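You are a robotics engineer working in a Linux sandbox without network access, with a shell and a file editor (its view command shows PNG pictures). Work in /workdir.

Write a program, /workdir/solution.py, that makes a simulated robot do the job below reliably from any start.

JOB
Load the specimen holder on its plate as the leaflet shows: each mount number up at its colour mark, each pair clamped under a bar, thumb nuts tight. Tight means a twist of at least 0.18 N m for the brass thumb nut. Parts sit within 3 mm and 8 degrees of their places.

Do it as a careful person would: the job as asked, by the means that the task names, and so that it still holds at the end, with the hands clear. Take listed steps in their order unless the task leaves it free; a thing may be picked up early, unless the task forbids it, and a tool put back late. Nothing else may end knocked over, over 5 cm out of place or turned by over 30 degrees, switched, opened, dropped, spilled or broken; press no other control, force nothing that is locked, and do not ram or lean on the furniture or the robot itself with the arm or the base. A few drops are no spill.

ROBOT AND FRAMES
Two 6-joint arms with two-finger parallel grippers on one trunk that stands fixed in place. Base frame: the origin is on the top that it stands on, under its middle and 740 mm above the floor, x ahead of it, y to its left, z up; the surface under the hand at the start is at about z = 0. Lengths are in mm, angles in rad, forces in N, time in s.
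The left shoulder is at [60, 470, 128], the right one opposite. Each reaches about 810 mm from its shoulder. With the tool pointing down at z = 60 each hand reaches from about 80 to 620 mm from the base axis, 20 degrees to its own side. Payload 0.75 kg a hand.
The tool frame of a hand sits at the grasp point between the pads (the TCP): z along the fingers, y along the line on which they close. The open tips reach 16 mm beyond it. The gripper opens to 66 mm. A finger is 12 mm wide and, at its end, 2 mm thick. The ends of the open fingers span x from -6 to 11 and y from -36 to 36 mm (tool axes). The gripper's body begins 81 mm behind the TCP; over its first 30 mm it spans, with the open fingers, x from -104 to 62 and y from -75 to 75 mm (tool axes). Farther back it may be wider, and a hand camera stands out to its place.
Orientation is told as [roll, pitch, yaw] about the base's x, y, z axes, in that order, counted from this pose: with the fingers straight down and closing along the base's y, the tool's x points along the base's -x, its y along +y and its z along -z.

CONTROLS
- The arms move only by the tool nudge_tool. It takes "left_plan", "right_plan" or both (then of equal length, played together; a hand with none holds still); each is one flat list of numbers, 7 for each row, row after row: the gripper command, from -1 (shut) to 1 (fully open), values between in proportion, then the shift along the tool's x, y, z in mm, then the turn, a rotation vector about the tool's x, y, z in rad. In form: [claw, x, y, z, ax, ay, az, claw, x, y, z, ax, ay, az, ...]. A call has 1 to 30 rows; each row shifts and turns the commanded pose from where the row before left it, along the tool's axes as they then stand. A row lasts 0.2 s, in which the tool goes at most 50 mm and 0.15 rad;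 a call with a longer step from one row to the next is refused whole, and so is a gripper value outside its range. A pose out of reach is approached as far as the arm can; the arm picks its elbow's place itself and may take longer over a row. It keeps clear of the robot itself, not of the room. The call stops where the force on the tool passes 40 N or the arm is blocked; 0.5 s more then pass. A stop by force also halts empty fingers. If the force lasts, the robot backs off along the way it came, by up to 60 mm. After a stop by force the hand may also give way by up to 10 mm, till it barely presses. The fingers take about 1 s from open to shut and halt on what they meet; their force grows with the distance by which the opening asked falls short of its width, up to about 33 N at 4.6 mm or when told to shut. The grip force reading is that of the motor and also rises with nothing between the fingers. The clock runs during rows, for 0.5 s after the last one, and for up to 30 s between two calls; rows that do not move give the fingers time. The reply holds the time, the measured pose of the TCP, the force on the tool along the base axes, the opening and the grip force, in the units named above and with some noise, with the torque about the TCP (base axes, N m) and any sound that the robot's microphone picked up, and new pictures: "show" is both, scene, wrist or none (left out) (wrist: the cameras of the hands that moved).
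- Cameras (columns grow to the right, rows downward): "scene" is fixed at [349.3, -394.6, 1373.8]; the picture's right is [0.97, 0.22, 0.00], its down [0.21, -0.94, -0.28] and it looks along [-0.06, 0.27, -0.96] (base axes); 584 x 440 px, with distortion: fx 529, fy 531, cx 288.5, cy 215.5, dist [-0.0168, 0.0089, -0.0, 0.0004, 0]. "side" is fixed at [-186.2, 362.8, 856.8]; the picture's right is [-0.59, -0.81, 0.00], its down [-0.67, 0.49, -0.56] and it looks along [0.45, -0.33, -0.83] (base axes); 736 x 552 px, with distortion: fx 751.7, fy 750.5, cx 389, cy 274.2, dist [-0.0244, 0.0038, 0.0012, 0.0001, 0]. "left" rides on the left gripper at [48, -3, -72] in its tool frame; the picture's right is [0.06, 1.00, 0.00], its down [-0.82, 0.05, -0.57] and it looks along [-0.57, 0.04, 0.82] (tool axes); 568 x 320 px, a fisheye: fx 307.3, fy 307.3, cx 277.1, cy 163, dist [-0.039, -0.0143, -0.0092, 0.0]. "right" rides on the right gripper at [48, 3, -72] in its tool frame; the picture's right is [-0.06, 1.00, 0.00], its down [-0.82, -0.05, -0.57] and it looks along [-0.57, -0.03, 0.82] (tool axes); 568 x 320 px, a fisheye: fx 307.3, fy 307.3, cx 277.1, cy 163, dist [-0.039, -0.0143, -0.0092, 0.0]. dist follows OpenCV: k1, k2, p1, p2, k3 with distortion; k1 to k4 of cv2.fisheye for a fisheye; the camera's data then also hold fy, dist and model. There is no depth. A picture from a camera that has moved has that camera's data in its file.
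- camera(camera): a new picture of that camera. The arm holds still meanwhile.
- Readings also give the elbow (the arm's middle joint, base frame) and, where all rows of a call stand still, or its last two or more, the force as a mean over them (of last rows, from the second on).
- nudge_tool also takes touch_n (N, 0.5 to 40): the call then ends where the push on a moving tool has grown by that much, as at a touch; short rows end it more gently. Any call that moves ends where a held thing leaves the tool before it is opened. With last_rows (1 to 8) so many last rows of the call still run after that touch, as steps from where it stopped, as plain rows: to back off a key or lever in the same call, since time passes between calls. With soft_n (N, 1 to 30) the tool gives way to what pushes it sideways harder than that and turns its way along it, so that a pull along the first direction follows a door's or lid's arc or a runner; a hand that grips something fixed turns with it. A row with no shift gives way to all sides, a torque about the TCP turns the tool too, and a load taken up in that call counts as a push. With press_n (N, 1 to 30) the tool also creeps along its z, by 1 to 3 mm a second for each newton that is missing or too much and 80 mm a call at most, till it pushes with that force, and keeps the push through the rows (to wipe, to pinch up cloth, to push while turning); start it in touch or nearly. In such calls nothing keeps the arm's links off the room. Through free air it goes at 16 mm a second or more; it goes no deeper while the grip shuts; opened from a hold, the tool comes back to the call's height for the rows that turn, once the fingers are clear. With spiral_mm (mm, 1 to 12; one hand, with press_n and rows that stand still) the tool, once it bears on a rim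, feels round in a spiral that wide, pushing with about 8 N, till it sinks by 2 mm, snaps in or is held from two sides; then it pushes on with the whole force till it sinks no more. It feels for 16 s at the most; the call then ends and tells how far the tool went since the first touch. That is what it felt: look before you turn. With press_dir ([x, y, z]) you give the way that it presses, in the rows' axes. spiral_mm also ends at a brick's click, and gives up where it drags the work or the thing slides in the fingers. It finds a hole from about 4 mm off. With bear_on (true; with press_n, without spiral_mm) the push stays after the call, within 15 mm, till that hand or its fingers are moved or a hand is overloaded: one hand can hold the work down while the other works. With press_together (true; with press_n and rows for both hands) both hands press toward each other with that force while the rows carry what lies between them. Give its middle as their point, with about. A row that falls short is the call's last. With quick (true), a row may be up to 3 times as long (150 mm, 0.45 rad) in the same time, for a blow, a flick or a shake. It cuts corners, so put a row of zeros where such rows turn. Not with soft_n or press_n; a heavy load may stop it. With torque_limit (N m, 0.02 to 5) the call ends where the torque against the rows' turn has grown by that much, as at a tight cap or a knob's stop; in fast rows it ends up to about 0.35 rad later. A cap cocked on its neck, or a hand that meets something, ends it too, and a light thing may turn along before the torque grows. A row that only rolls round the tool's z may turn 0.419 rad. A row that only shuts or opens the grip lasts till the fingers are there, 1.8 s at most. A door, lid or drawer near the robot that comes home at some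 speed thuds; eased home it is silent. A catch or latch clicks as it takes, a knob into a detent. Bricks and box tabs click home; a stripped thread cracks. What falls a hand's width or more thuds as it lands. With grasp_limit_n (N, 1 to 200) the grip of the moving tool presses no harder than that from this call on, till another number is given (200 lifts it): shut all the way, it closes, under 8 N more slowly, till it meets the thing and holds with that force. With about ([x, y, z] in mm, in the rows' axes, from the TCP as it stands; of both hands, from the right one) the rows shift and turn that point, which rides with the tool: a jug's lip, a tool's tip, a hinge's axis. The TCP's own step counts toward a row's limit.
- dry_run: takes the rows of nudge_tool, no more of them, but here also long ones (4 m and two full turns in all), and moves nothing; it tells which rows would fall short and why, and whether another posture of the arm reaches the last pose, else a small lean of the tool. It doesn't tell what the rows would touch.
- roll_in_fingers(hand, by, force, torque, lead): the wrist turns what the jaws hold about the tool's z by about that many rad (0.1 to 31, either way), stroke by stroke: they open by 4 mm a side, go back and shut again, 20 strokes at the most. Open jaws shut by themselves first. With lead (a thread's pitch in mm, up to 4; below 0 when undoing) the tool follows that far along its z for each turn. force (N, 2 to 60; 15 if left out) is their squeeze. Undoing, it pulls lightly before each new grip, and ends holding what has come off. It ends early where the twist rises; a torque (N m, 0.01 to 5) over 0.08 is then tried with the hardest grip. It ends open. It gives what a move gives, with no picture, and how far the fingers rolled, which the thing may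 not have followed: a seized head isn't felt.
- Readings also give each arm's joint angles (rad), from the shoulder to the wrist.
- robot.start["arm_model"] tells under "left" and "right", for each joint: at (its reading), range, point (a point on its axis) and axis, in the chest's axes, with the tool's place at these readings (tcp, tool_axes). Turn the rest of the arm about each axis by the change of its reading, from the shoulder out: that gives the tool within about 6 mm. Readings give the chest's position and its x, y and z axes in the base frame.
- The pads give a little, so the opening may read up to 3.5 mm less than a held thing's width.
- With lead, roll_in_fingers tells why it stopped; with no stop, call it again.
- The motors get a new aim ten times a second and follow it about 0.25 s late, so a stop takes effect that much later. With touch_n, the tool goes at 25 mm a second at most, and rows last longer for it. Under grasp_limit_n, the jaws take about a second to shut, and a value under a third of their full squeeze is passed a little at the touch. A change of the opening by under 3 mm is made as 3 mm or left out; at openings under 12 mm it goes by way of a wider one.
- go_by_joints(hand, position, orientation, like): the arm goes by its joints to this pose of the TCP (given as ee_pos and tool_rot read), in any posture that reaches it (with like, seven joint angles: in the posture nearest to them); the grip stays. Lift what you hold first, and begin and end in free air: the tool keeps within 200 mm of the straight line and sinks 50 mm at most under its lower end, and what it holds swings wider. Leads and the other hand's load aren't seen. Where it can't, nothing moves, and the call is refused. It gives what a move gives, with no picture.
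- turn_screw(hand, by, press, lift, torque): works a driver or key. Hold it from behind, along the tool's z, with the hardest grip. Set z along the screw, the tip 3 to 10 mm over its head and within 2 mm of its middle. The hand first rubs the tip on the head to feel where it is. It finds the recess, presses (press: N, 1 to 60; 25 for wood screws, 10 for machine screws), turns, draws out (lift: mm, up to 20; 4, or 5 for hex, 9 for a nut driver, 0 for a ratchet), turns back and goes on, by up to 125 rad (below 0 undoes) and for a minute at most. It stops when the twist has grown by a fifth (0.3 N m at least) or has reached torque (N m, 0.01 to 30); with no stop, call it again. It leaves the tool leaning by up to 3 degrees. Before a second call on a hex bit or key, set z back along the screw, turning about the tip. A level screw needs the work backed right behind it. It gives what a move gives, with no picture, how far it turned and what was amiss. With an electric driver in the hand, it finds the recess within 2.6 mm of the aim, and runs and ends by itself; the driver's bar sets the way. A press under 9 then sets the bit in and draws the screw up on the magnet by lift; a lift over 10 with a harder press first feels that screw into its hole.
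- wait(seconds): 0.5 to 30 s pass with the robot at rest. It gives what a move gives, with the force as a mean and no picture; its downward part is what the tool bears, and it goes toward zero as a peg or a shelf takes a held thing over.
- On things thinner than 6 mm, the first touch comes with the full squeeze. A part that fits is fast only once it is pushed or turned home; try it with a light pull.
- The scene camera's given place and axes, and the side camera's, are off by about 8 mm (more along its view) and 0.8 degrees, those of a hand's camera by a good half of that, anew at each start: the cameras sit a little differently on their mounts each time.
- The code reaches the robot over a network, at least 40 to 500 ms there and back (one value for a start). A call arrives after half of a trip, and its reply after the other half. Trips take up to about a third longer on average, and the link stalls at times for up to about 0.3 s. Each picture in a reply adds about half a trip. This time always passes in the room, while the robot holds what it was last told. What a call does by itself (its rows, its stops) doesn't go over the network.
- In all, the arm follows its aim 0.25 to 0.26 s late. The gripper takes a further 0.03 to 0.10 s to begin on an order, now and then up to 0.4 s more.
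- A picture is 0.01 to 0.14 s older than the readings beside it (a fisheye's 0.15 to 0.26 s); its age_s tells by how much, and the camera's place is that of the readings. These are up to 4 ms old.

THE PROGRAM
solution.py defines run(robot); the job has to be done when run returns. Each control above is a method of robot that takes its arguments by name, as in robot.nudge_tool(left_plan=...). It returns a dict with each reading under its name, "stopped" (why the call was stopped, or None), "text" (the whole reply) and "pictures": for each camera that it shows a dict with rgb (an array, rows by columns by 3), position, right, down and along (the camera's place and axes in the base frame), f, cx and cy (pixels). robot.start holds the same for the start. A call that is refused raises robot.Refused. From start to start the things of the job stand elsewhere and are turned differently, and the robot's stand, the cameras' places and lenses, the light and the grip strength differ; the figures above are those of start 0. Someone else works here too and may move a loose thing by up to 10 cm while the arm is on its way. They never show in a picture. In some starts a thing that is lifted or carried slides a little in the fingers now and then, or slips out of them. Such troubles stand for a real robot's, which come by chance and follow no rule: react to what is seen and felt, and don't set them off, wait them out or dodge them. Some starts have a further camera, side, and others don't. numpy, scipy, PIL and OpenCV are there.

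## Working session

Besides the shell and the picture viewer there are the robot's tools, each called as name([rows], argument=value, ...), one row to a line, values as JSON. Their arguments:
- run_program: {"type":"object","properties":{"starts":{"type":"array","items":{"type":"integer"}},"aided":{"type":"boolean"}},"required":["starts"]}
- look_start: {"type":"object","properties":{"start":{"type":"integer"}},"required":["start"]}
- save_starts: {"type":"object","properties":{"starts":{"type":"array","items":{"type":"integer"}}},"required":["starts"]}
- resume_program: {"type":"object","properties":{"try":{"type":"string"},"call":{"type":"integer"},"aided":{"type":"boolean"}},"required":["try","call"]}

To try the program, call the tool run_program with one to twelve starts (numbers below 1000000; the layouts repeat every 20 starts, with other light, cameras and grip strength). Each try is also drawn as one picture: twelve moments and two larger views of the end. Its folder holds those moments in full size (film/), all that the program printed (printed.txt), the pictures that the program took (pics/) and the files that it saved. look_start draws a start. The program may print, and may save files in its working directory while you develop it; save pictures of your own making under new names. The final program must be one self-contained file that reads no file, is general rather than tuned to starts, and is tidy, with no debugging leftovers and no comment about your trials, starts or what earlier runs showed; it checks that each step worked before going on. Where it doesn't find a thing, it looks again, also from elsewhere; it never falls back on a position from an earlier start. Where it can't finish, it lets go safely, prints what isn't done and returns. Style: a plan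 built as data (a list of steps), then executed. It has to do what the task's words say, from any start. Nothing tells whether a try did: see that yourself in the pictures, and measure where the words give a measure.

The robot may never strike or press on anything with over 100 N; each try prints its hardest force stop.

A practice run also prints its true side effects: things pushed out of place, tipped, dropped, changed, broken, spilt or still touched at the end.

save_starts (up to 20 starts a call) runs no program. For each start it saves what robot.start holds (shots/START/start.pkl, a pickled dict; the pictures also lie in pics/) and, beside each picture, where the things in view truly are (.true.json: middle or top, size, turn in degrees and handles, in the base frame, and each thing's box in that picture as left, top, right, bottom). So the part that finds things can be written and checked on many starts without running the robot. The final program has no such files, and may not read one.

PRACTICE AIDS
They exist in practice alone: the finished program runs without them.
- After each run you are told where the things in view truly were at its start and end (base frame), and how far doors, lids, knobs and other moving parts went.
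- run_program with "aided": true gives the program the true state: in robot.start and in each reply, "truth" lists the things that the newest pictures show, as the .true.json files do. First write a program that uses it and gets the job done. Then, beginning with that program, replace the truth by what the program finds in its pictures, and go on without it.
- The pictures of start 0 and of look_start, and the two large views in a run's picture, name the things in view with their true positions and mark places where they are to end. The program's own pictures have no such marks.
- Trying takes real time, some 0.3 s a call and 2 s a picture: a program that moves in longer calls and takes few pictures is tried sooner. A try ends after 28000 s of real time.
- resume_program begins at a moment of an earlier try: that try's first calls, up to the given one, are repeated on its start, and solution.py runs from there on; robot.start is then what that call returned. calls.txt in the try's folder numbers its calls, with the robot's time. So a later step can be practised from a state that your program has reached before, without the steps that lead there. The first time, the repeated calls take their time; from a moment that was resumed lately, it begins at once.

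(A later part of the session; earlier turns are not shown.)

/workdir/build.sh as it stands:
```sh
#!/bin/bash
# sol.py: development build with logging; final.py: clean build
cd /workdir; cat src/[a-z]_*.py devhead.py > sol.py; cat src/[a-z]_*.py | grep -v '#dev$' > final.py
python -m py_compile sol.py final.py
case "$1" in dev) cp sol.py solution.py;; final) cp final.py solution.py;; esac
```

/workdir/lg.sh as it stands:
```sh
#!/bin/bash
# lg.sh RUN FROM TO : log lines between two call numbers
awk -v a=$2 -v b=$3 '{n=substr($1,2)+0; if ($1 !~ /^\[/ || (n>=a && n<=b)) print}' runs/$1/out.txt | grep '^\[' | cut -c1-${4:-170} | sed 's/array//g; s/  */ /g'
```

```bash
cd /workdir && sed -n 1,290p src/f_job.py
```

```text
# ---------------------------------------------------------------- handling

@dataclass(frozen=True)
class Handling:
    width: float  # between the pads
    grip: float  # how far over its origin it is gripped
    foot: float  # how far under its origin it ends
    entry: float  # how far it slides into its seat
    grips: int  # degrees between the ways to grip it
    turns: int  # degrees between the ways it fits its seat
    leans: tuple = (0, -12, 12, -20, 20)  # of the fingers against its axis, as it goes in
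    makeshifts: tuple = ()  # how far along its x and z the grip may be moved where the usual one has no room


HANDLING = {'disc': Handling(24, 24.5, 0, 16, 15, 360),
            'mount': Handling(30, 6.5, 11, 9, 15, 15, makeshifts=((0, -6.5), (0, -13))),
            'bar': Handling(16, 1.5, 5, 17, 180, 180, makeshifts=((-9, 0), (9, 0), (-17, 0), (17, 0), (-24, 0), (24, 0))),
            'nut': Handling(26, 2, 7.5, 7, 15, 15, (0,))}
PAD = np.array([0.5, 0, 11.5])  # the spot between the pads that comes to the gripped spot
STRAIGHT = {kind: inv(hand_pose(Z * how.grip) @ pose(-PAD)) for kind, how in HANDLING.items()}  # plain holds
ON_AXIS, MID_PAD = np.array([0, 0, 11.5]), np.array([2.2, 0, 11])  # such spots to spin a nut, and to twist it hard
HOVER = pose((10, 0, -32))  # from where the hand looks at what it is about to take
TIPS = sorted(range(-30, 31, 6), key=abs) + [-90, 90, -80, 80, -100, 100]  # degrees from upright to leave a part at
SWING = 2.8  # how far the wrist rolls either way to turn a nut
PITCH, STARTED = 1.0, 5.2  # the thread's, and how far over its seat a nut is after its first turn
SEATED, FIRM, TIGHT = 0.08, 0.13, 0.18  # twists of a nut, N m


@dataclass(frozen=True, eq=False)
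class Step:
    """What is to be done with a part of a sort at a seat on the board (the disc) or on the disc (all others)."""
    name: str
    action: str
    sort: tuple
    seat: np.ndarray


PLAN = [Step('disc onto the pins', 'put', ('disc', 'steel'), pose(Z * PLATE_TOP))]
PLAN += [Step(f'{c} mount {i + 1} into its pocket', 'put', ('mount', c), pose(p + Z * (LEDGE + 11)))
         for c in MARKS for i, p in enumerate(POCKETS[c])]
PLAN += [Step(f'bar over the {c} pair', 'put', ('bar', 'black'), flat(p + Z * (LEDGE + 27), MARKS[c] + np.pi / 2))
         for c, p in STUDS.items()]
PLAN += [Step(f'nut {what} over the {c} pair', action, ('nut', 'brass'), pose(p + Z * (LEDGE + 39.5)))
         for c, p in STUDS.items() for action, what in (('put', 'onto the stud'), ('tighten', 'tight'))]


def is_upright(part):
    return tilt_of(part.T) < 9 * DEG


def is_askew(hold):
    return tilt_of(hold) < 159 * DEG


def by_its_faces(hold):
    """Whether it is a hold on a bar that stood on its narrow side."""
    return abs(hold[1, 2]) > 0.7


def width_of(part, hold):
    return 10 if by_its_faces(hold) else HANDLING[part.kind].width


class Job(Station):

    def __init__(self, robot):
        super().__init__(robot)
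        self.done = {}  # the names of the steps that are done, with their parts

    # -- choosing how to move a part

    def strain(self, arm, T, part, width, stroke, spare=0, wrist=0.0):
        """How awkward it is for the hand to take or leave a part at this pose; infinite if it cannot.

        Each finger needs room for its stroke. With spare, the part may also sit in them a little other than planned.
        """
        stretch = max(arm.stretch(T), arm.stretch(shifted(T, Z * 45)))
        if T[2, 2] > -0.6 or stretch > 0.99 - 0.015 * spare:
            return np.inf
        hand = hand_points(width + 2 * stroke, stroke)
        P = apply(T, hand)
        room = self.room(P, part)
        q = arm.joints_for(T, 0.99) if room.min() > 1.2 * spare - 0.2 else None
        if q is None or not (arm.reaches(shifted(T, Z * 65), q) and arm.reaches(T @ HOVER, q)):
            return np.inf
        by_leaflet = LEAFLET.distance(np.vstack([P, apply(T @ HOVER, hand)])).min()
        if by_leaflet < 4 or abs(q[3]) > 1.3 or q[4] < 0.6:
            return np.inf
        overhang = np.sum((np.abs(P[:, 1]) > BOARD_HALF[1] + 10) & (P[:, 2] < 65))
        crowding = np.sum(np.maximum(0, 7 - room) ** 2) + 0.3 * max(0, 22 - by_leaflet) ** 2 + 0.04 * overhang
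        bending = 2 * (arm.links.roll_sense * q[5] - wrist) ** 2 + 20 * q[3] ** 2 + 200 * max(0, 0.9 - q[4]) ** 2
        return crowding + bending + 30 * (1 + T[2, 2]) + 800 * max(0, stretch - 0.94)

    def grasps(self, arm, part, leans):
        """The ways for an arm to take a part, the best first: strain, tool pose in the part's frame, lean to its axis."""
        how, ways, top = HANDLING[part.kind], [], np.eye(4)
        if part.kind == 'bar' and abs(part.T[2, 1]) > 0.7:
            top = pose(R=rot(-X * np.copysign(np.pi / 2, part.T[2, 1]))) @ pose(3 * Z)
        grips = [(x, z, shallow) for shallow in (0, 2, 4) for x, z in ((0, 0), *how.makeshifts)]
        for lean, turn in itertools.product(leans, range(0, 360, how.grips)):
            for x, z, shallow in (grip for grip in grips if not (is_upright(part) and grip[1])):
                grasp = top @ hand_pose((x, 0, how.grip + z), turn * DEG, lean * DEG) @ pose(-PAD - Z * shallow)
                T = part.T @ grasp
                if abs(T[2, 1]) > (0.72 if part.kind == 'bar' else 0.5) or T[2, 2] > -0.6 or arm.stretch(T) > 1:
                    break
                strain = self.strain(arm, T, part, width_of(part, inv(grasp)), 6, spare=1)
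                if strain < np.inf:
                    strain += 150 * sum(alike(T, tried, 20, 35) for tried in arm.in_vain)
                    ways.append((strain + 100 * T[2, 1] ** 2 + 3 * abs(lean) + 4 * abs(x) + 40 * shallow, grasp, lean))
                    break
        return sorted(ways, key=lambda way: way[0])

    def placing(self, arm, part, hold, seat, period, tips=(0,), **terms):
        """The least strain of leaving a part at a seat, and the part's pose for it in the seat's frame.

        It may be turned by any multiple of the period, and tipped by one of the given angles: so little that it
        falls upright or, as a last resort, onto its side and facing so that it can be taken anew.
        """
        best, foot, width = (np.inf, None), HANDLING[part.kind].foot, width_of(part, hold)
        for tip in tips:
            tipped, lying = part.at(pose(R=rot((X if by_its_faces(hold) else hold[1, :3]) * tip * DEG))), abs(tip) > 45
            tipped.T[2, 3] = -foot - tipped.points[:, 2].min()
            risk = 3 * abs(wrap(tip, 90)) + 300 * lying
            if risk < best[0] and apply(tipped.T @ inv(hold), hand_points(width))[:, 2].min() > -foot - 3:
                for turn in range(0, 360, period):
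                    offset = flat((0, 0, 0), turn * DEG) @ tipped.T
                    strain = risk + self.strain(arm, seat @ offset @ inv(hold), part, width, 4, **terms)
                    if lying and strain < best[0]:
                        strain += self.slant(arm, part, seat @ offset)
                    best = min(best, (strain, offset), key=lambda b: b[0])
        return best

    def slant(self, arm, part, T):
        """The strain of taking a part that lies on its side at T, with the hand leaning toward its top."""
        top = np.arctan2(T[1, 2], T[0, 2])
        hands = [hand_pose(T[:3, 3], top + turn, lean * DEG) @ pose(-PAD) for turn, lean in ((0, 40), (np.pi, -40))]
        return min(self.strain(arm, hand, part, HANDLING[part.kind].width, 6) for hand in hands)

    def free_spots(self, part):
        """Upright poses at which a part may be left for the while, the nearest first."""
        foot, things = HANDLING[part.kind].foot, [t for t in self.loose if t is not part]
        spots = [flat((x, y, BOARD_TOP + foot), np.pi / 2)
                 for x in (-111, -65, -20, 25, 70) for y in range(-360, 361, 20)
                 if x < -100 or y < -120 or 250 < y < 290 and part.kind != 'bar']
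        spots = [T for T in spots + [flat((0, 195, RACK_TOP + foot))] * (part.kind == 'disc')
                 if BARE.clearance(part.at(T).points) > -1 and BARE.carries(part.at(T).points, T[:3, 3], 1)
                 and all(t.distance(part.at(T).points).min() > (8 if part.kind == 'disc' else 22) for t in things)]
        return sorted(spots, key=lambda T: np.linalg.norm(T[:3, 3] - part.p))

    def stopover(self, arm, part, hold, takers=(), bound=np.inf):
        """The least strain of leaving a part where one of the takers reaches it, and the spot, if that is under the bound."""
        best, askew, tried = (bound, None), is_askew(hold), 0
        for spot in self.free_spots(part):
            stretch = min((other.stretch(shifted(hand_pose(spot[:3, 3]), Z * 60)) for other in takers if not askew), default=0)
            cost = np.linalg.norm(spot[:3, 3] - part.p) / 12 + 900 * max(0, stretch - 0.93)
            may_roll_off = askew and part.kind != 'bar' and (spot[0, 3] < -100 or spot[1, 3] < -345)
            if stretch < 0.97 and cost < best[0] and not may_roll_off and tried < 4:
                cost += self.leaving(arm, part, hold, spot, spare=1)[0]
                best, tried = min(best, (cost, spot), key=lambda b: b[0]), tried + (cost < np.inf)
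        return best

    def leaving(self, arm, part, hold, spot, **terms):
        """As placing, for a spot on the board; there the finger tips may touch down first."""
        tips = (-44, 44) if by_its_faces(hold) else TIPS if is_askew(hold) else (0,)
        return self.placing(arm, part, hold, shifted(spot, 3 * Z), HANDLING[part.kind].grips, tips, **terms)

    def takers(self, part, seat):
        """The arms that can put an upright part into a seat."""
        how = HANDLING[part.kind]
        return [arm for arm in self.arms.values()
                if self.placing(arm, part, STRAIGHT[part.kind], seat, min(how.turns, how.grips), spare=1)[0] < np.inf]

    def choose(self, parts, seat, daring=False):
        """The part, arm and grasp to go on with, and a spot on the way if it cannot go straight to its seat; or None.

        With daring, even a part that stands upright may be taken at any lean.
        """
        how = HANDLING[parts[0].kind]
        ways = []
        for part, arm in itertools.product(parts, self.arms.values()):
            grasps = self.grasps(arm, part, how.leans if is_upright(part) and not daring else range(-180, 180, 10))
            if how.turns == how.grips == 15:  # round: its turn in the hand does not matter at the seat
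                grasps = {lean: (strain, grasp, lean) for strain, grasp, lean in reversed(grasps)}.values()
            extra = 100 * max(0, 0.7 - part.score) + 500 * part.doubted + 5 * (arm.side not in self.busy)
            ways += [(strain + extra, part, arm, grasp, lean) for strain, grasp, lean in grasps]
        ways.sort(key=lambda way: way[0])
        best, choice = np.inf, None
        for strain, part, arm, grasp, lean in ways:
            if strain < best and abs(lean) <= max(how.leans):
                strain += self.placing(arm, part, inv(grasp), seat, how.turns, spare=1)[0]
                if strain < best:
                    best, choice = strain, (part, arm, grasp, None)
        takers = [] if choice else self.takers(parts[0], seat)
        for strain, part, arm, grasp, lean in ways * bool(takers):
            if strain < best:
                cost, spot = self.stopover(arm, part, inv(grasp), takers, best - strain)
                if spot is not None:
                    best, choice = strain + cost, (part, arm, grasp, spot)
        return choice

    # -- taking and leaving

    def pick(self, arm, part, grasp):
        """Takes a part, unless a close look shows it other than it seemed."""
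        width, seemed = width_of(part, inv(grasp)), part.T
        for attempt in range(2):
            arm.grip = width + 12
            self.travel(arm, seemed @ grasp @ HOVER)
            self.look(arm)
            if attempt or part in self.in_view or part not in self.loose:
                break
            self.search(part.p, lambda: part in self.in_view or part not in self.loose)
        T = part.T @ grasp
        log(' pick', part.kind, part.colour, part.p, round(part.score, 2), 'change', gap(part.T, seemed)[:3], gap(part.T, seemed)[3:] / DEG, truth(part))  #dev
        if part not in self.loose or not alike(part.T, seemed, 8, 10) or self.strain(arm, T, part, width, 6) == np.inf:
            return False
        arm.move(T @ pose(-Z * 18), T @ pose(-Z * 4), pace=10)
        arm.settle(T, 1.3)
        log('   at', gap(T, arm.tool)[:3])  #dev
        arm.set_grip(0)
        log('   gripped', arm.opening, arm.reply[arm.side + '_grasp_force'])  #dev
        self.forget(part)
        if not -5 < arm.opening - width < 2:
            raise Trouble('the fingers did not close on it')
        self.held, self.hold = part, inv(arm.tool) @ part.T
        self.hold[1, 3] -= apply(self.hold @ grasp, PAD)[1]
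        return True

    def carry(self, arm, T):
        """Takes the held part to a pose and looks from there."""
        self.travel(arm, T @ inv(self.hold))
        self.check_grip(arm)
        return self.look(arm)

    def check_grip(self, arm):
        if arm.opening < width_of(self.held, self.hold) - 6:
            self.lost, self.held = self.held.at(arm.tool @ self.hold), None
            raise Trouble('it slipped out of the fingers')

    def let_go(self, arm, width):
        """Opens the fingers as far as there is room, and draws the hand back."""
        roomy = self.room(apply(arm.tool, hand_points(width + 12))).min() > 1.5
        arm.set_grip(width + (12 if roomy else 7))
        arm.retreat()

    def set_down(self, arm, spot):
        """Leaves the held part at a free spot."""
        part = self.held
        for attempt in range(2):
            offset = self.leaving(arm, part, self.hold, spot)[1]
            if offset is None or any(t.distance(part.at(spot).points).min() < 6 for t in self.loose):
                raise Trouble('there is no room to put it down')
            if attempt == 0:
                self.carry(arm, shifted(spot @ offset, Z * 22))
        for height in (8, 3, -1.5):
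            lag = self.lower(arm, spot @ offset, height, 0.5 * (height > 0))
            self.check_grip(arm)
            if lag > 6:
                raise Trouble('something is in the way')
        part.T = arm.tool @ self.hold
        log(' set down', part.p, round(tilt_of(part.T) / DEG), truth(part))  #dev
        part.T = squared(part.at(pose(part.p, (spot @ offset)[:3, :3])))
        part.T, self.held = shifted(part.T, -Z * BARE.clearance(part.points)), None
        self.loose.append(part)
        self.let_go(arm, width_of(part, self.hold))
        self.look(arm)

    def fetch(self, step):
        """Gets a part for this step into a hand that can put it in its seat."""
        for leg in range(10):
            parts, seat = self.find(step.sort), self.host().T @ step.seat
            choice = self.choose(parts, seat) or self.choose(parts, seat, daring=True)
            if choice is None:
                for part in parts:
                    part.doubted = True
                break
            part, arm, grasp, spot = choice
            log('choose', arm.side, part.p, round(tilt_of(part.T) / DEG), 'hand', round(180 - tilt_of(part.T @ grasp) / DEG), 'lean', round(180 - tilt_of(grasp) / DEG), spot is not None and spot[:3, 3])  #dev
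            arm.in_vain.append(part.T @ grasp)
            if self.pick(arm, part, grasp):
                arm.in_vain.pop()
                if spot is None:
                    return arm
                self.set_down(arm, spot)
        raise Trouble('it cannot be got hold of')

    # -- putting parts in
```

```bash
cd /workdir && sed -n 290,545p src/f_job.py
```

```text
    def host(self):
        """What the next part goes onto."""
        return self.placed[0] if self.placed else BOARD

    def sight_host(self, view):
        """The pose of what the next part goes onto, as this view shows it."""
        seen = self.host().at(self.host().T)
        match = align(view, seen, self.others(self.host()), spread(1.5, np.array([0.4, 0.4, 1])))
        log('   host', match.hits, round(match.share, 2), gap(seen.T, self.host().T)[:3], gap(seen.T, self.host().T)[3:] / DEG)  #dev
        return seen.T if match.share > 0.5 and match.hits > 40 else self.host().T

    def line_up(self, arm, step):
        """Brings the held part close over its seat, and tells where that is."""
        part, how = self.held, HANDLING[self.held.kind]
        seat = self.host().T @ step.seat
        nearly_home = shifted(seat, 2 * Z)  # from there it may be left to sink by itself
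        offset = self.placing(arm, part, self.hold, nearly_home, how.turns, wrist=-SWING * (part.kind == 'nut'))[1]
        if offset is None:
            raise Trouble('the hand has no room at its seat')
        above = max(how.entry + 12, PLATE_TOP + STUD_TOP + 16 + how.foot - seat[2, 3] if self.placed else 0)
        view = self.carry(arm, shifted(seat @ offset, Z * above))
        for attempt in range(3):
            goal = self.sight_host(view) @ step.seat @ offset
            if np.linalg.norm(self.miss(arm, goal)[:2]) < 3 and self.miss(arm, goal)[2] < how.entry + 15:
                break
            arm.settle(shifted(goal, Z * self.miss(arm, goal)[2]) @ inv(self.hold), 2.5)
            arm.move(shifted(goal, Z * (how.entry + 11)) @ inv(self.hold), pace=10)
            view = self.look(arm)
        return goal

    def miss(self, arm, goal):
        return gap(arm.tool @ self.hold, goal)

    def lower(self, arm, goal, height, trust=0.0):
        """Takes the held part to that height over the goal, and tells by how much it stays higher."""
        arm.move(shifted(goal, Z * height) @ inv(self.hold), pace=5, trust=trust)
        log('   lower', height, self.miss(arm, goal)[:3], self.miss(arm, goal)[3:] / DEG, arm.reply[arm.side + '_ft_force'])  #dev
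        return self.miss(arm, goal)[2] - height

    def approach(self, arm, goal):
        """Lowers the held part to just over the mouth of its seat, in steps that each correct the one before."""
        entry = HANDLING[self.held.kind].entry
        for height in (8, 5.5, 3.5, 2.5, 2):
            self.lower(arm, goal, entry + height, 0.5)
            if height < 4 and np.linalg.norm(self.miss(arm, goal)[:2]) < 0.8:
                break

    def slide_in(self, arm, goal):
        """Slides the held part into its seat, with a wiggle where it catches, and tells if it got home."""
        entry = HANDLING[self.held.kind].entry
        for height in (entry - 5, -4):
            lag = self.lower(arm, goal, height)
            for radius in (2, 3.5, 5):
                if lag < (3 if height > 0 else 5.5):
                    break
                arm.wiggle(radius)
                lag = self.miss(arm, goal)[2] - height
                log('   wiggled', radius, self.miss(arm, goal)[:3], arm.reply[arm.side + '_ft_force'])  #dev
            if lag > (3.5 if height > 0 else 6.5):
                return False
        return True

    def start_thread(self, arm, goal):
        """Sets the held nut on its stud and turns it, and tells if the thread drew it down."""
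        self.lower(arm, goal, HANDLING['nut'].entry - 2.5)
        before = self.miss(arm, goal)[2]
        arm.roll(SWING)
        miss = self.miss(arm, goal)
        log('   first', before, miss[:3], arm.reply[arm.side + '_ft_force'], arm.twist, truth(self.held))  #dev
        if before - miss[2] > 0.5 and np.linalg.norm(miss[:2]) < 2.5:
            return True
        arm.roll(-SWING)
        return False

    def put(self, step):
        """Gets a part and puts it into its seat."""
        arm = self.fetch(step)
        kind = self.held.kind
        for attempt in range(4):
            goal = self.line_up(arm, step)
            self.approach(arm, goal)
            if self.start_thread(arm, goal) if kind == 'nut' else self.slide_in(arm, goal):
                break
            arm.move(shifted(arm.tool, Z * (HANDLING[kind].entry + 14 - self.miss(arm, goal)[2])), pace=8)
        else:
            raise Trouble('it does not go into its seat')
        part = self.held
        part.T, self.held = self.host().T @ shifted(step.seat, Z * STARTED * (kind == 'nut')), None
        self.placed.append(part)
        self.let_go(arm, HANDLING[kind].width)
        if not self.confirm(arm, part):
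            self.placed.remove(part)
            self.lost = part
            raise Trouble('it is not at its place')
        return part

    def sits(self, view, part):
        """Where the view shows a placed part, if that is at its place."""
        others = self.others(part)
        there = part.T if part.kind == 'disc' else self.sight_host(view) @ inv(self.host().T) @ part.T
        seen = part.at(there)
        match = align(view, seen, others, spread(2, np.array([2, 2, 5])))
        off = gap(seen.T, there)
        log(' sits', part.kind, match.hits, round(match.quality, 2), off[:3], off[3:] / DEG, truth(part))  #dev
        if (match.quality > 0.5 and np.linalg.norm(off[:2]) < 2.5 and abs(off[2]) < 4.5
                and np.linalg.norm(off[3:]) < 6.5 * DEG and has_colour(view, seen, others)):
            return seen.T

    def confirm(self, arm, part):
        """Whether a placed part is at its place, by looks from other sides if need be."""
        for yaw in (None, 0, -90, 90):
            if yaw is None or self.visit(arm, gaze(part.p, 70, yaw * DEG)):
                seen = self.sits(self.look(arm), part)
                if seen is not None:
                    part.T = flat((*seen[:2, 3], PLATE_TOP), yaw_of(seen)) if part.kind == 'disc' else part.T
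                    return True
        return False

    # -- tightening

    def regrip(self, arm, nut, spot):
        """Opens the fingers round a nut on its stud, winds the wrist back and takes the nut again at a spot of the pads."""
        how = HANDLING['nut']
        arm.set_grip(how.width + 9)
        around = lambda spot: hand_pose(nut + Z * how.grip, yaw_of(arm.tool) + np.pi) @ pose(-spot)
        if np.linalg.norm(gap(around(ON_AXIS), arm.tool)[:2]) > 3:
            arm.move(around(ON_AXIS), pace=8)
        arm.roll(-SWING)
        T = around(spot)
        arm.move(T, pace=8)
        arm.settle(T, 1.3)
        log('   regrip', gap(arm.tool, T)[:3])  #dev
        arm.set_grip(0)
        if not -4 < arm.opening - how.width < 2:
            raise Trouble('the fingers did not close on the nut')

    def run_down(self, arm, free):
        """Turns the gripped nut as far as the wrist goes, and tells if it came to a stop before that.

        The twists of the nut running free are gathered in free, as the wrist's own friction.
        """
        twist = 0.0
        for _ in range(60):
            arm.roll(min(arm.wrist + (0.1 if twist > SEATED else 0.41), SWING))
            twist = arm.twist - np.median(free)
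            free += [arm.twist] * bool(twist < SEATED)
            if twist > FIRM or arm.wrist > SWING - 0.1:
                log('   run down', round(arm.wrist, 2), round(twist, 2), round(np.median(free), 3), arm.reply[arm.side + '_ft_force'], arm.opening, arm.reply[arm.side + '_grasp_force'])  #dev
                return twist > FIRM
        raise Trouble('the wrist does not turn')

    def wrench(self, arm, friction):
        """Twists the gripped nut till the twist grows no more or the pads wander, and tells the most it was."""
        twists, start = [], arm.tool
        while len(twists) < 12 and np.linalg.norm(gap(arm.tool, start)[:2]) < 2.5:
            arm.roll(arm.wrist + (0.08 if twists else 0.18))
            twists.append(arm.twist - friction)
            if max(twists) > FIRM and np.argmax(twists) < len(twists) - 2:
                break
        log('   wrench', np.array(twists), gap(arm.tool, start)[:3] @ arm.tool[:3, :3], arm.reply[arm.side + '_ft_force'], arm.opening)  #dev
        return max(twists)

    def tighten(self, step):
        """Turns a nut down stroke by stroke, and then takes it anew and twists it till it has often enough been tight."""
        seat = self.host().T @ step.seat
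        nut = min(self.placed, key=lambda part: np.linalg.norm(part.p - seat[:3, 3]))
        ways = [(*self.placing(arm, nut, STRAIGHT['nut'], seat, 15, wrist=-SWING), arm) for arm in self.arms.values()]
        _, offset, arm = min(ways, key=lambda way: way[0] + 20 * (way[2].side not in self.busy))
        if offset is None:
            raise Trouble('the hand has no room at the nut')
        arm.grip = HANDLING['nut'].width + 9
        self.travel(arm, shifted(nut.T @ offset, 32 * Z) @ inv(STRAIGHT['nut']))
        there = (self.sight_host(self.look(arm)) @ step.seat)[:3, 3]
        arm.settle(shifted(arm.tool, (there - apply(arm.tool, PAD)) * (1, 1, 0)), 2)
        free, peaks, seated = [0.03], [], False
        for _ in range(22):
            self.regrip(arm, there + Z * (nut.p[2] - seat[2, 3]), MID_PAD if seated else ON_AXIS)
            if seated:
                peaks.append(self.wrench(arm, np.median(free)))
                seated = max(peaks[-2:]) > FIRM
            else:
                seated = self.run_down(arm, free)
            log('     ', round(nut.p[2] - seat[2, 3], 1), truth(nut))  #dev
            nut.T = shifted(nut.T, -Z * min(PITCH * (arm.wrist + SWING) / (2 * np.pi), nut.p[2] - seat[2, 3]))
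            if sum(peak > TIGHT + 0.03 for peak in peaks) > 2 or sum(peak > FIRM for peak in peaks) > 7:
                break
        self.let_go(arm, HANDLING['nut'].width)
        if max(peaks, default=0) < TIGHT:
            raise Trouble('the nut does not get tight')
        nut.T = seat
        if not self.confirm(arm, nut):
            raise Trouble('the nut is not down on its bar')
        return nut

    # -- the whole job

    def recover(self):
        """Frees the hand after trouble: it draws back, and puts down what it still holds."""
        for arm in [self.arms[side] for side in self.busy]:
            arm.back_off(arm.grip if self.held or arm.opening < 5 else min(OPEN, arm.opening + 9))
            for attempt in range(3):
                if self.held:
                    with suppress(Trouble):
                        self.check_grip(arm)
                        self.held.T = arm.tool @ self.hold
                        spot = self.stopover(arm, self.held, self.hold)[1]
                        if spot is not None:
                            self.set_down(arm, spot)
            if self.held:
                self.abandon(arm)

    def abandon(self, arm):
        """Lowers the held part onto whatever is under it, and leaves it there."""
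        part, self.held = self.held, None
        with suppress(Trouble):
            for _ in range(60):
                goal = shifted(arm.tool, -4 * Z)
                arm.move(goal, trust=0)
                if arm.tool[2, 3] > goal[2, 3] + 3:
                    break
        self.lost = part.at(arm.tool @ self.hold)
        arm.back_off(width_of(part, self.hold) + 9)

    def to_do(self):
        return [step for step in PLAN if step.name not in self.done]

    def run(self):
        failures = Counter()
        try:
            self.get_bearings()
            while self.to_do() and failures[self.to_do()[0]] < 4:
                step = self.to_do()[0]
                log('STEP', step.name); mark(self)  #dev
                try:
                    self.done[step.name] = getattr(self, step.action)(step)
                except Trouble as trouble:
                    print(f'{step.name}: {trouble}')
                    log('TROUBLE', trouble, self.lost and (self.lost.p, truth(self.lost)))  #dev
                    failures[step] += 1
                    self.recover()
        except Trouble as trouble:
            print(trouble)
        for side in sorted(self.busy):
            with suppress(Trouble):
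                self.park(self.arms[side])
        for step in self.to_do():
            print('Not done:', step.name)


def run(robot):
    Job(robot).run()
```

```bash
cd /workdir && ./build.sh final && grep -n "TROUBLE\|DROP\|choose\|found mount" runs/033_start3012/out.txt | tail -40 | cut -c1-220; echo; grep -n "TROUBLE\|DROP\|choose\|found mount" runs/033_start3010/out.txt | tail -30 | cut -c1-220
```

```text
29:[28 77]    found mount red [ -50.05 -139.75   22.95] 0 0.89
32:[30 85]    found mount green [  45.45 -212.31   22.97] 0 0.91
33:[30 85]    found mount green [ -58.47 -275.05   22.96] 0 0.87
34:[30 85]    found mount black [ -69.35 -192.06   22.97] 0 0.89
35:[30 85]    found mount black [  77.84 -150.63   22.97] 0 0.93
38:[32 92]    found mount red [  39.51 -260.2    22.98] 0 0.93
50:[38 109] choose left [ -0.08 195.13  20.46] 0 hand 12 lean 12 False
76:[59 144] choose right [  40.04 -260.23   23.02] 0 hand 0 lean 0 False
83:[67 167] DROP mount [  37.46 -250.03   91.76]
84:[67 167] TROUBLE injected drop None
89:[71 173]    found mount red [  40.06 -258.8    22.98] 0 0.91
90:[71 173] choose right [  40.06 -258.8    22.98] 0 hand 0 lean 0 False
116:[90 209] choose right [ -49.87 -138.57   23.04] 3 hand 3 lean 0 False
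122:[98 225] DROP mount [-45.06 -81.14  76.73]
123:[98 225] TROUBLE injected drop None
128:[102 233]    found mount red [ -45.89 -124.67   22.99] 0 0.9
129:[102 233] choose right [ -45.89 -124.67   22.99] 0 hand 0 lean 0 False
154:[119 264] choose right [  47.21 -212.93   22.92] 0 hand 0 lean 0 False
160:[126 282] DROP mount [  1.   -44.12  89.79]
161:[126 282] TROUBLE injected drop None
166:[130 290]    found mount green [ -0.14 -43.24  43.38] 46 0.73
167:[130 290] TROUBLE it cannot be got hold of None
184:[145 343]    found mount green [ -57.15 -277.4    22.98] 0 0.92
188:[147 346]    found mount black [ -68.92 -192.4    22.99] 0 0.94
191:[149 351]    found mount green [ -57.92 -276.79   22.96] 0 0.93
196:[153 360]    found mount green [ -57.43 -277.27   22.97] 0 0.94
201:[157 368]    found mount green [ -56.55 -277.18   22.97] 0 0.93
204:[159 371]    found mount green [ -57.19 -276.94   22.97] 0 0.93
217:[171 396]    found mount green [ -58.24 -274.88   22.99] 0 0.93
221:[174 404]    found mount green [ -3.25 -35.66  52.18] 35 0.75
222:[174 404] choose right [ -3.25 -35.66  52.18] 35 hand 26 lean 10 False
227:[177 419] TROUBLE it cannot be got hold of None
232:[181 435] TROUBLE it cannot be got hold of None

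162:[127 311] TROUBLE injected drop None
167:[131 320]    found mount green [  76.62 -190.69   22.97] 0 0.93
168:[131 320]    found mount green [ -46.79 -243.96   23.01] 0 0.9
169:[131 320] choose right [ -46.79 -243.96   23.01] 0 hand 0 lean 0 False
194:[150 355] choose right [  76.51 -190.49   22.97] 0 hand 0 lean 0 False
200:[157 371] DROP mount [ 43.56 -50.42  87.73]
201:[157 371] TROUBLE injected drop None
208:[163 384]    found mount green [  55.91 -108.31   22.96] 0 0.94
209:[163 384] choose right [  55.91 -108.31   22.96] 0 hand 0 lean 0 False
235:[183 424] choose right [ -49.63 -199.73   23.01] 0 hand 0 lean 0 False
241:[190 445] DROP mount [37.91 20.29 88.08]
242:[190 445] TROUBLE injected drop None
251:[198 466]    found mount black [  40.33 -139.73   22.97] 0 0.94
255:[201 478]    found mount black [  40.   -140.76   22.98] 0 0.95
275:[220 536]    found mount black [34.64  9.07 55.65] 52 0.73
276:[220 536] TROUBLE it cannot be got hold of None
287:[231 578]    found mount black [  40.62 -139.29   22.98] 0 0.94
296:[239 596]    found mount black [  40.49 -139.13   22.98] 0 0.94
305:[247 617]    found mount black [  40.68 -138.81   22.99] 0 0.95
361:[301 748]    found mount black [  40.53 -138.65   22.98] 0 0.96
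380:[319 793]    found mount black [-1.97 48.33 46.27] 21 0.79
381:[319 793] choose right [-1.97 48.33 46.27] 21 hand 21 lean 0 False
382:[319 793] TROUBLE the right arm does not reach None
385:[321 803] choose right [-1.97 48.33 46.27] 21 hand 21 lean 0 False
434:[367 954]    found mount black [  40.31 -138.99   22.98] 0 0.95
471:[401 1042]    found mount black [  39.7  -138.84   22.97] 0 0.94
500:[429 1132]    found mount black [  39.78 -139.61   22.98] 0 0.94
529:[461 1269]    found mount black [  40.62 -138.91   22.98] 0 0.95
588:[517 1485]    found mount black [36.03 11.73 52.24] 53 0.72
589:[517 1485] TROUBLE it cannot be got hold of None
```

run_program(starts=[5001,5013,5014], aided=false)

```text
start 5001: the program ran to its end; ended at 1099 s after 759 calls; force stops 0; side effects: none; picture: runs/034_start5001/film.png
truly, at the start (base frame, mm): six-place holder disc middle [320.0, 260.0, 41.0], turned -90.0 degrees; red bolt section mount middle [301.0, -57.0, 23.0], turned -46.0 degrees; red bolt section mount middle [363.0, -214.0, 23.0], turned 38.0 degrees; mount clamp bar middle [265.0, 400.0, 25.0], turned -90.0 degrees; green bolt section mount middle [360.0, -135.0, 23.0], turned -90.0 degrees; green bolt section mount middle [251.0, -192.0, 23.0], turned 7.0 degrees; mount clamp bar middle [320.0, 400.0, 25.0], turned -90.0 degrees; black bolt section mount middle [366.0, -86.0, 23.0], turned -108.0 degrees; black bolt section mount middle [270.0, -135.0, 23.0], turned -90.0 degrees; mount clamp bar middle [375.0, 400.0, 25.0], turned -90.0 degrees; brass thumb nut middle [260.0, -265.0, 20.0], turned -90.0 degrees; brass thumb nut middle [337.0, -284.0, 20.0], turned -55.0 degrees; brass thumb nut middle [426.0, -271.0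, 20.0], turned 126.0 degrees; orange cloth middle [279.0, -432.0, 22.0], its own corners [[346.0, -405.0, 17.0], [326.0, -517.0, 22.0], [333.0, -461.0, 52.0], [242.0, -346.0, 1.0]], 22% lying open
truly, at the end (base frame, mm): six-place holder disc middle [320.0, 65.0, 45.0], turned -91.0 degrees; red bolt section mount middle [281.0, 88.0, 38.0], turned -46.0 degrees; red bolt section mount middle [281.0, 43.0, 38.0], turned 67.0 degrees; mount clamp bar middle [281.0, 66.0, 54.0], turned -90.0 degrees; green bolt section mount middle [319.0, 20.0, 38.0], turned -76.0 degrees; green bolt section mount middle [358.0, 43.0, 38.0], turned 70.0 degrees; mount clamp bar middle [339.0, 99.0, 54.0], turned -31.0 degrees; black bolt section mount middle [359.0, 87.0, 38.0], turned -64.0 degrees; black bolt section mount middle [320.0, 110.0, 38.0], turned -14.0 degrees; mount clamp bar middle [338.0, 31.0, 54.0], turned 29.0 degrees; brass thumb nut middle [281.0, 66.0, 66.0], turned 69.0 degrees; brass thumb nut middle [339.0, 31.0, 66.0], turned 144.0 degrees; brass thumb nut middle [339.0, 99.0, 66.0], turned -35.0 degrees; orange cloth middle [279.0, -432.0, 22.0], its own corners [[346.0, -405.0, 17.0], [326.0, -517.0, 22.0], [333.0, -461.0, 52.0], [242.0, -346.0, 1.0]], 22% lying open; specimen holder work board middle [310.0, 65.0, 10.0], turned -90.0 degrees; loading plate middle [320.0, 65.0, 26.0], turned -90.0 degrees

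start 5013: the program ran to its end; ended at 1091 s after 772 calls; force stops 0; side effects: none; picture: runs/034_start5013/film.png
truly, at the start (base frame, mm): six-place holder disc middle [320.0, 210.0, 41.0], turned -90.0 degrees; red bolt section mount middle [302.0, -119.0, 23.0], turned 81.0 degrees; red bolt section mount middle [378.0, -258.0, 23.0], turned -139.0 degrees; mount clamp bar middle [265.0, 350.0, 25.0], turned -90.0 degrees; green bolt section mount middle [360.0, -185.0, 23.0], turned -90.0 degrees; green bolt section mount middle [270.0, -245.0, 23.0], turned -90.0 degrees; mount clamp bar middle [320.0, 350.0, 25.0], turned -90.0 degrees; black bolt section mount middle [360.0, -125.0, 23.0], turned -90.0 degrees; black bolt section mount middle [270.0, -185.0, 23.0], turned -90.0 degrees; mount clamp bar middle [375.0, 350.0, 25.0], turned -90.0 degrees; brass thumb nut middle [224.0, -300.0, 20.0], turned -180.0 degrees; brass thumb nut middle [345.0, -366.0, 20.0], turned -22.0 degrees; brass thumb nut middle [421.0, -320.0, 20.0], turned 139.0 degrees; orange cloth middle [279.0, -482.0, 22.0], its own corners [[346.0, -455.0, 17.0], [326.0, -567.0, 22.0], [333.0, -511.0, 52.0], [242.0, -396.0, 1.0]], 22% lying open
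truly, at the end (base frame, mm): six-place holder disc middle [320.0, 14.0, 45.0], turned -91.0 degrees; red bolt section mount middle [280.0, -8.0, 38.0], turned 77.0 degrees; red bolt section mount middle [281.0, 38.0, 38.0], turned -66.0 degrees; mount clamp bar middle [280.0, 15.0, 54.0], turned -91.0 degrees; green bolt section mount middle [358.0, -8.0, 38.0], turned -119.0 degrees; green bolt section mount middle [319.0, -31.0, 38.0], turned -76.0 degrees; mount clamp bar middle [339.0, -19.0, 54.0], turned 28.0 degrees; black bolt section mount middle [358.0, 36.0, 38.0], turned -62.0 degrees; black bolt section mount middle [320.0, 60.0, 38.0], turned 41.0 degrees; mount clamp bar middle [340.0, 48.0, 54.0], turned -30.0 degrees; brass thumb nut middle [339.0, -20.0, 66.0], turned -18.0 degrees; brass thumb nut middle [340.0, 48.0, 66.0], turned 143.0 degrees; brass thumb nut middle [281.0, 15.0, 66.0], turned -19.0 degrees; orange cloth middle [279.0, -482.0, 22.0], its own corners [[346.0, -455.0, 17.0], [326.0, -567.0, 22.0], [333.0, -511.0, 52.0], [242.0, -396.0, 1.0]], 22% lying open; specimen holder work board middle [310.0, 15.0, 10.0], turned -90.0 degrees; loading plate middle [320.0, 14.0, 26.0], turned -90.0 degrees

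start 5014: the program ran to its end; ended at 1457 s after 778 calls; force stops 0; side effects: none; picture: runs/034_start5014/film.png
truly, at the start (base frame, mm): six-place holder disc middle [320.0, 160.0, 41.0], turned -90.0 degrees; red bolt section mount middle [270.0, -175.0, 23.0], turned -90.0 degrees; red bolt section mount middle [455.0, -301.0, 11.0], turned 29.0 degrees; mount clamp bar middle [265.0, 300.0, 25.0], turned -90.0 degrees; green bolt section mount middle [390.0, -226.0, 23.0], turned 6.0 degrees; green bolt section mount middle [298.0, -295.0, 23.0], turned 176.0 degrees; mount clamp bar middle [320.0, 300.0, 25.0], turned -90.0 degrees; black bolt section mount middle [360.0, -175.0, 23.0], turned -90.0 degrees; black bolt section mount middle [288.0, -235.0, 23.0], turned 151.0 degrees; mount clamp bar middle [375.0, 300.0, 25.0], turned -90.0 degrees; brass thumb nut middle [293.0, -406.0, 20.0], turned 0.0 degrees; brass thumb nut middle [320.0, -365.0, 20.0], turned -90.0 degrees; brass thumb nut middle [451.0, -425.0, 10.0], turned 93.0 degrees; loading plate middle [320.0, -35.0, 26.0], turned -90.0 degrees; specimen holder work board middle [310.0, -35.0, 10.0], turned -90.0 degrees; specimen holder leaflet middle [545.0, -35.0, 133.0], turned -90.0 degrees
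truly, at the end (base frame, mm): six-place holder disc middle [320.0, -35.0, 45.0], turned -91.0 degrees; red bolt section mount middle [281.0, -12.0, 38.0], turned -43.0 degrees; red bolt section mount middle [281.0, -57.0, 38.0], turned -92.0 degrees; mount clamp bar middle [339.0, -69.0, 54.0], turned -152.0 degrees; green bolt section mount middle [359.0, -58.0, 38.0], turned -39.0 degrees; green bolt section mount middle [319.0, -80.0, 38.0], turned -172.0 degrees; mount clamp bar middle [340.0, -2.0, 54.0], turned -31.0 degrees; black bolt section mount middle [359.0, -13.0, 38.0], turned -10.0 degrees; black bolt section mount middle [320.0, 10.0, 38.0], turned 107.0 degrees; mount clamp bar middle [281.0, -34.0, 54.0], turned -92.0 degrees; brass thumb nut middle [339.0, -69.0, 66.0], turned -168.0 degrees; brass thumb nut middle [281.0, -34.0, 66.0], turned 87.0 degrees; brass thumb nut middle [340.0, -2.0, 66.0], turned -71.0 degrees; orange cloth middle [279.0, -532.0, 22.0], its own corners [[346.0, -505.0, 17.0], [326.0, -617.0, 22.0], [333.0, -561.0, 52.0], [242.0, -446.0, 1.0]], 22% lying open; loading plate middle [320.0, -35.0, 26.0], turned -90.0 degrees; specimen holder work board middle [310.0, -35.0, 10.0], turned -90.0 degrees
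```

View /workdir/runs/034_start5014/film.png

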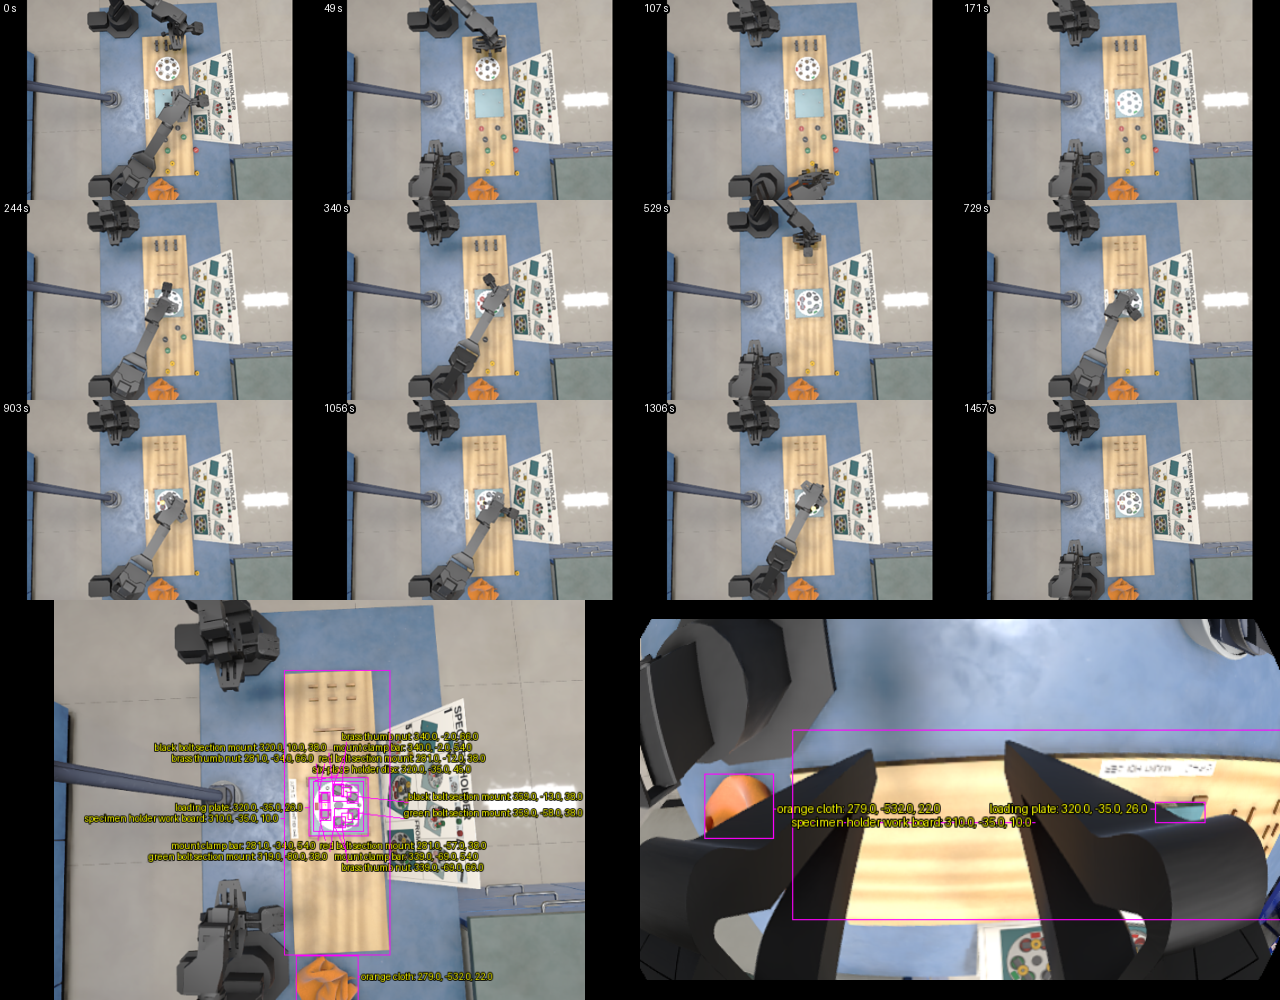

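```bash
cd /workdir; for s in 5001 5013 5014; do echo == $s; cat runs/034_start$s/printed.txt; done; ./lg.sh 033_start3012 126 185 200
```

```text
== 5001
== 5013
== 5014
[126 282] DROP mount [ 1. -44.12 89.79]
[126 282] TROUBLE injected drop None
[128 286] STEP green mount 1 into its pocket
[128 286] MARK
[129 290] crossed 34 50 [-1.13 -0.26 -0.64]
[130 290] look right 94 0.9 [ 0.69 0.2 -1.06] [-0.1 0.03 0.02]
[130 290] found mount green [ -0.14 -43.24 43.38] 46 0.73
[130 290] TROUBLE it cannot be got hold of None
[132 304] STEP green mount 1 into its pocket
[132 304] MARK
[133 307] crossed 180 50 [ 1.7 1.26 -0.35]
[134 307] look right 112 0.97 [ 0.08 0.55 -0.08] [-0.15 -0.01 -0.04]
[134 307] forget mount green [ -0.14 -43.24 43.38] 0.62
[135 316] crossed 45 50 [-1.48 -1.5 -1.38]
[136 316] look right 72 1.0 [-0.51 -0.19 0.18] [ 0.1 0. -0. ]
[138 327] crossed 65 50 [-0.76 -0.76 0.66]
[139 327] look right 132 0.92 [-0.81 1.31 -0.59] [-0.07 -0.3 0.03]
[140 334] crossed 89 50 [ 1.2 -0.02 -0.38]
[141 334] look right 123 0.97 [ 0.35 0.72 -0.21] [-0.14 -0.05 -0.06]
[142 338] crossed 90 50 [-0.39 0.62 1.82]
[143 338] look right 122 0.97 [ 0.42 0.2 -0.08] [-0.06 0.03 -0.11]
[144 343] crossed 134 50 [ 1.33 -0.81 -3.1 ]
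[145 343] look right 159 1.0 [-0.5 0.77 -0.24] [-0.07 0.06 -0.1 ]
[145 343] forget mount black [ -69.31 -192.93 22.96] 0.93
[145 343] found mount green [ -57.15 -277.4 22.98] 0 0.92
[145 343] found nut brass [ -82.88 -344.29 19.51] 0 0.82
[146 346] crossed 89 50 [-1.91 0.69 0.48]
[147 346] look right 167 0.99 [-0.33 1.01 0.24] [-0.14 -0.03 -0.09]
[147 346] found mount black [ -68.92 -192.4 22.99] 0 0.94
[148 351] crossed 206 50 [ 0.93 -1.5 -2.02]
[149 351] look right 120 0.91 [ 0.33 1.81 -1.14] [-0.28 -0.12 -0.24]
[149 351] found mount green [ -57.92 -276.79 22.96] 0 0.93
[150 356] crossed 269 50 [-2.03 0.27 -1.77]
[151 356] look right 112 1.0 [-0.09 -0.81 0.15] [-0.02 -0.05 -0.03]
[152 360] crossed 287 50 [ 1.91 0.76 -4.96]
[153 360] look right 202 0.95 [-1.28 1.4 -0.85] [-0.21 -0.22 -0.11]
[153 360] found mount green [ -57.43 -277.27 22.97] 0 0.94
[154 365] crossed 271 50 [-0.8 1.17 -1.65]
[155 365] look right 144 0.99 [ 0.21 -0.7 -0.14] [ 0.08 -0.08 0.02]
[156 368] crossed 205 50 [ 1.93 -0.19 -2.22]
[157 368] look right 152 0.93 [-0.39 2.14 3.32] [0.29 0.47 0.11]
[157 368] found mount green [ -56.55 -277.18 22.97] 0 0.93
[158 371] crossed 90 50 [-0.27 0.15 1.45]
[159 371] look right 143 0.97 [ 0.02 -0.21 -0.15] [0.15 0.11 0.02]
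[159 371] found mount green [ -57.19 -276.94 22.97] 0 0.93
[160 376] crossed 336 50 [ 1.37 0.08 -9.06]
[161 376] look right 131 0.95 [ 0.6 -0.32 -1.13] [-0.05 -0.08 -0.01]
[162 380] crossed 221 50 [ 0.49 -3.15 1.87]
[163 380] look right 185 0.94 [-1.07 1.07 -0.54] [-0.09 -0.17 -0.06]
[164 383] crossed 137 50 [-1.98 1.08 -3.1 ]
[165 383] look right 232 0.96 [-1.51 0.09 -0.93] [-0.09 -0.25 -0.1 ]
[166 389] crossed 462 50 [ 0.13 3.4 -1.65]
[167 389] look right 41 0.68 [-1.5 -2.93 2.68] [0.46 0.1 0.15]
[168 393] crossed 218 50 [ 1.67 -3.72 1.78]
[169 393] look right 155 1.0 [ 0.5 -0.21 -0.14] [0.42 0.1 0.14]
[170 396] crossed 131 50 [-3.99 3.15 -4.01]
[171 396] look right 110 0.93 [-0.58 -6.07 3.72] [ 1.06 -0.14 -0.05]
[171 396] found mount green [ -58.24 -274.88 22.99] 0 0.93
[172 400] crossed 250 50 [ 5.04 -1.54 -1.63]
[173 404] crossed 329 50 [-1.4 0.27 -5.16]
[174 404] look left 98 0.92 [0.14 0.34 0.11] [-0.05 0.07 -0.08]
[174 404] found mount green [ -3.25 -35.66 52.18] 35 0.75
[174 404] choose right [ -3.25 -35.66 52.18] 35 hand 26 lean 10 False
[175 414] crossed 328 50 [-0.68 -0.22 -1.71]
[176 419] crossed 340 104 [-5.74 0.93 -9.45]
[177 419] look right 121 0.91 [-1.35 -1.1 0.71] [ 0.01 -0.41 0.01]
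[177 419] pick mount green [ -0.27 -41.31 44.6 ] 0.74 change [ 2.97 -5.64 -7.58] [-21.77 -3.45 3.23] ('true', ([ 0., -44., 42.]), 162.0, 45)
[177 419] TROUBLE it cannot be got hold of None
[179 431] STEP green mount 1 into its pocket
[179 431] MARK
[180 435] crossed 58 50 [-0.78 -1.26 0.34]
[181 435] look right 106 0.95 [ 1.12 0.85 -0.87] [-0.23 0.08 -0.06]
[181 435] TROUBLE it cannot be got hold of None
[184 452] crossed 274 50 [-0.62 -1.75 -1.57]
[184 452] END cpu 103
```

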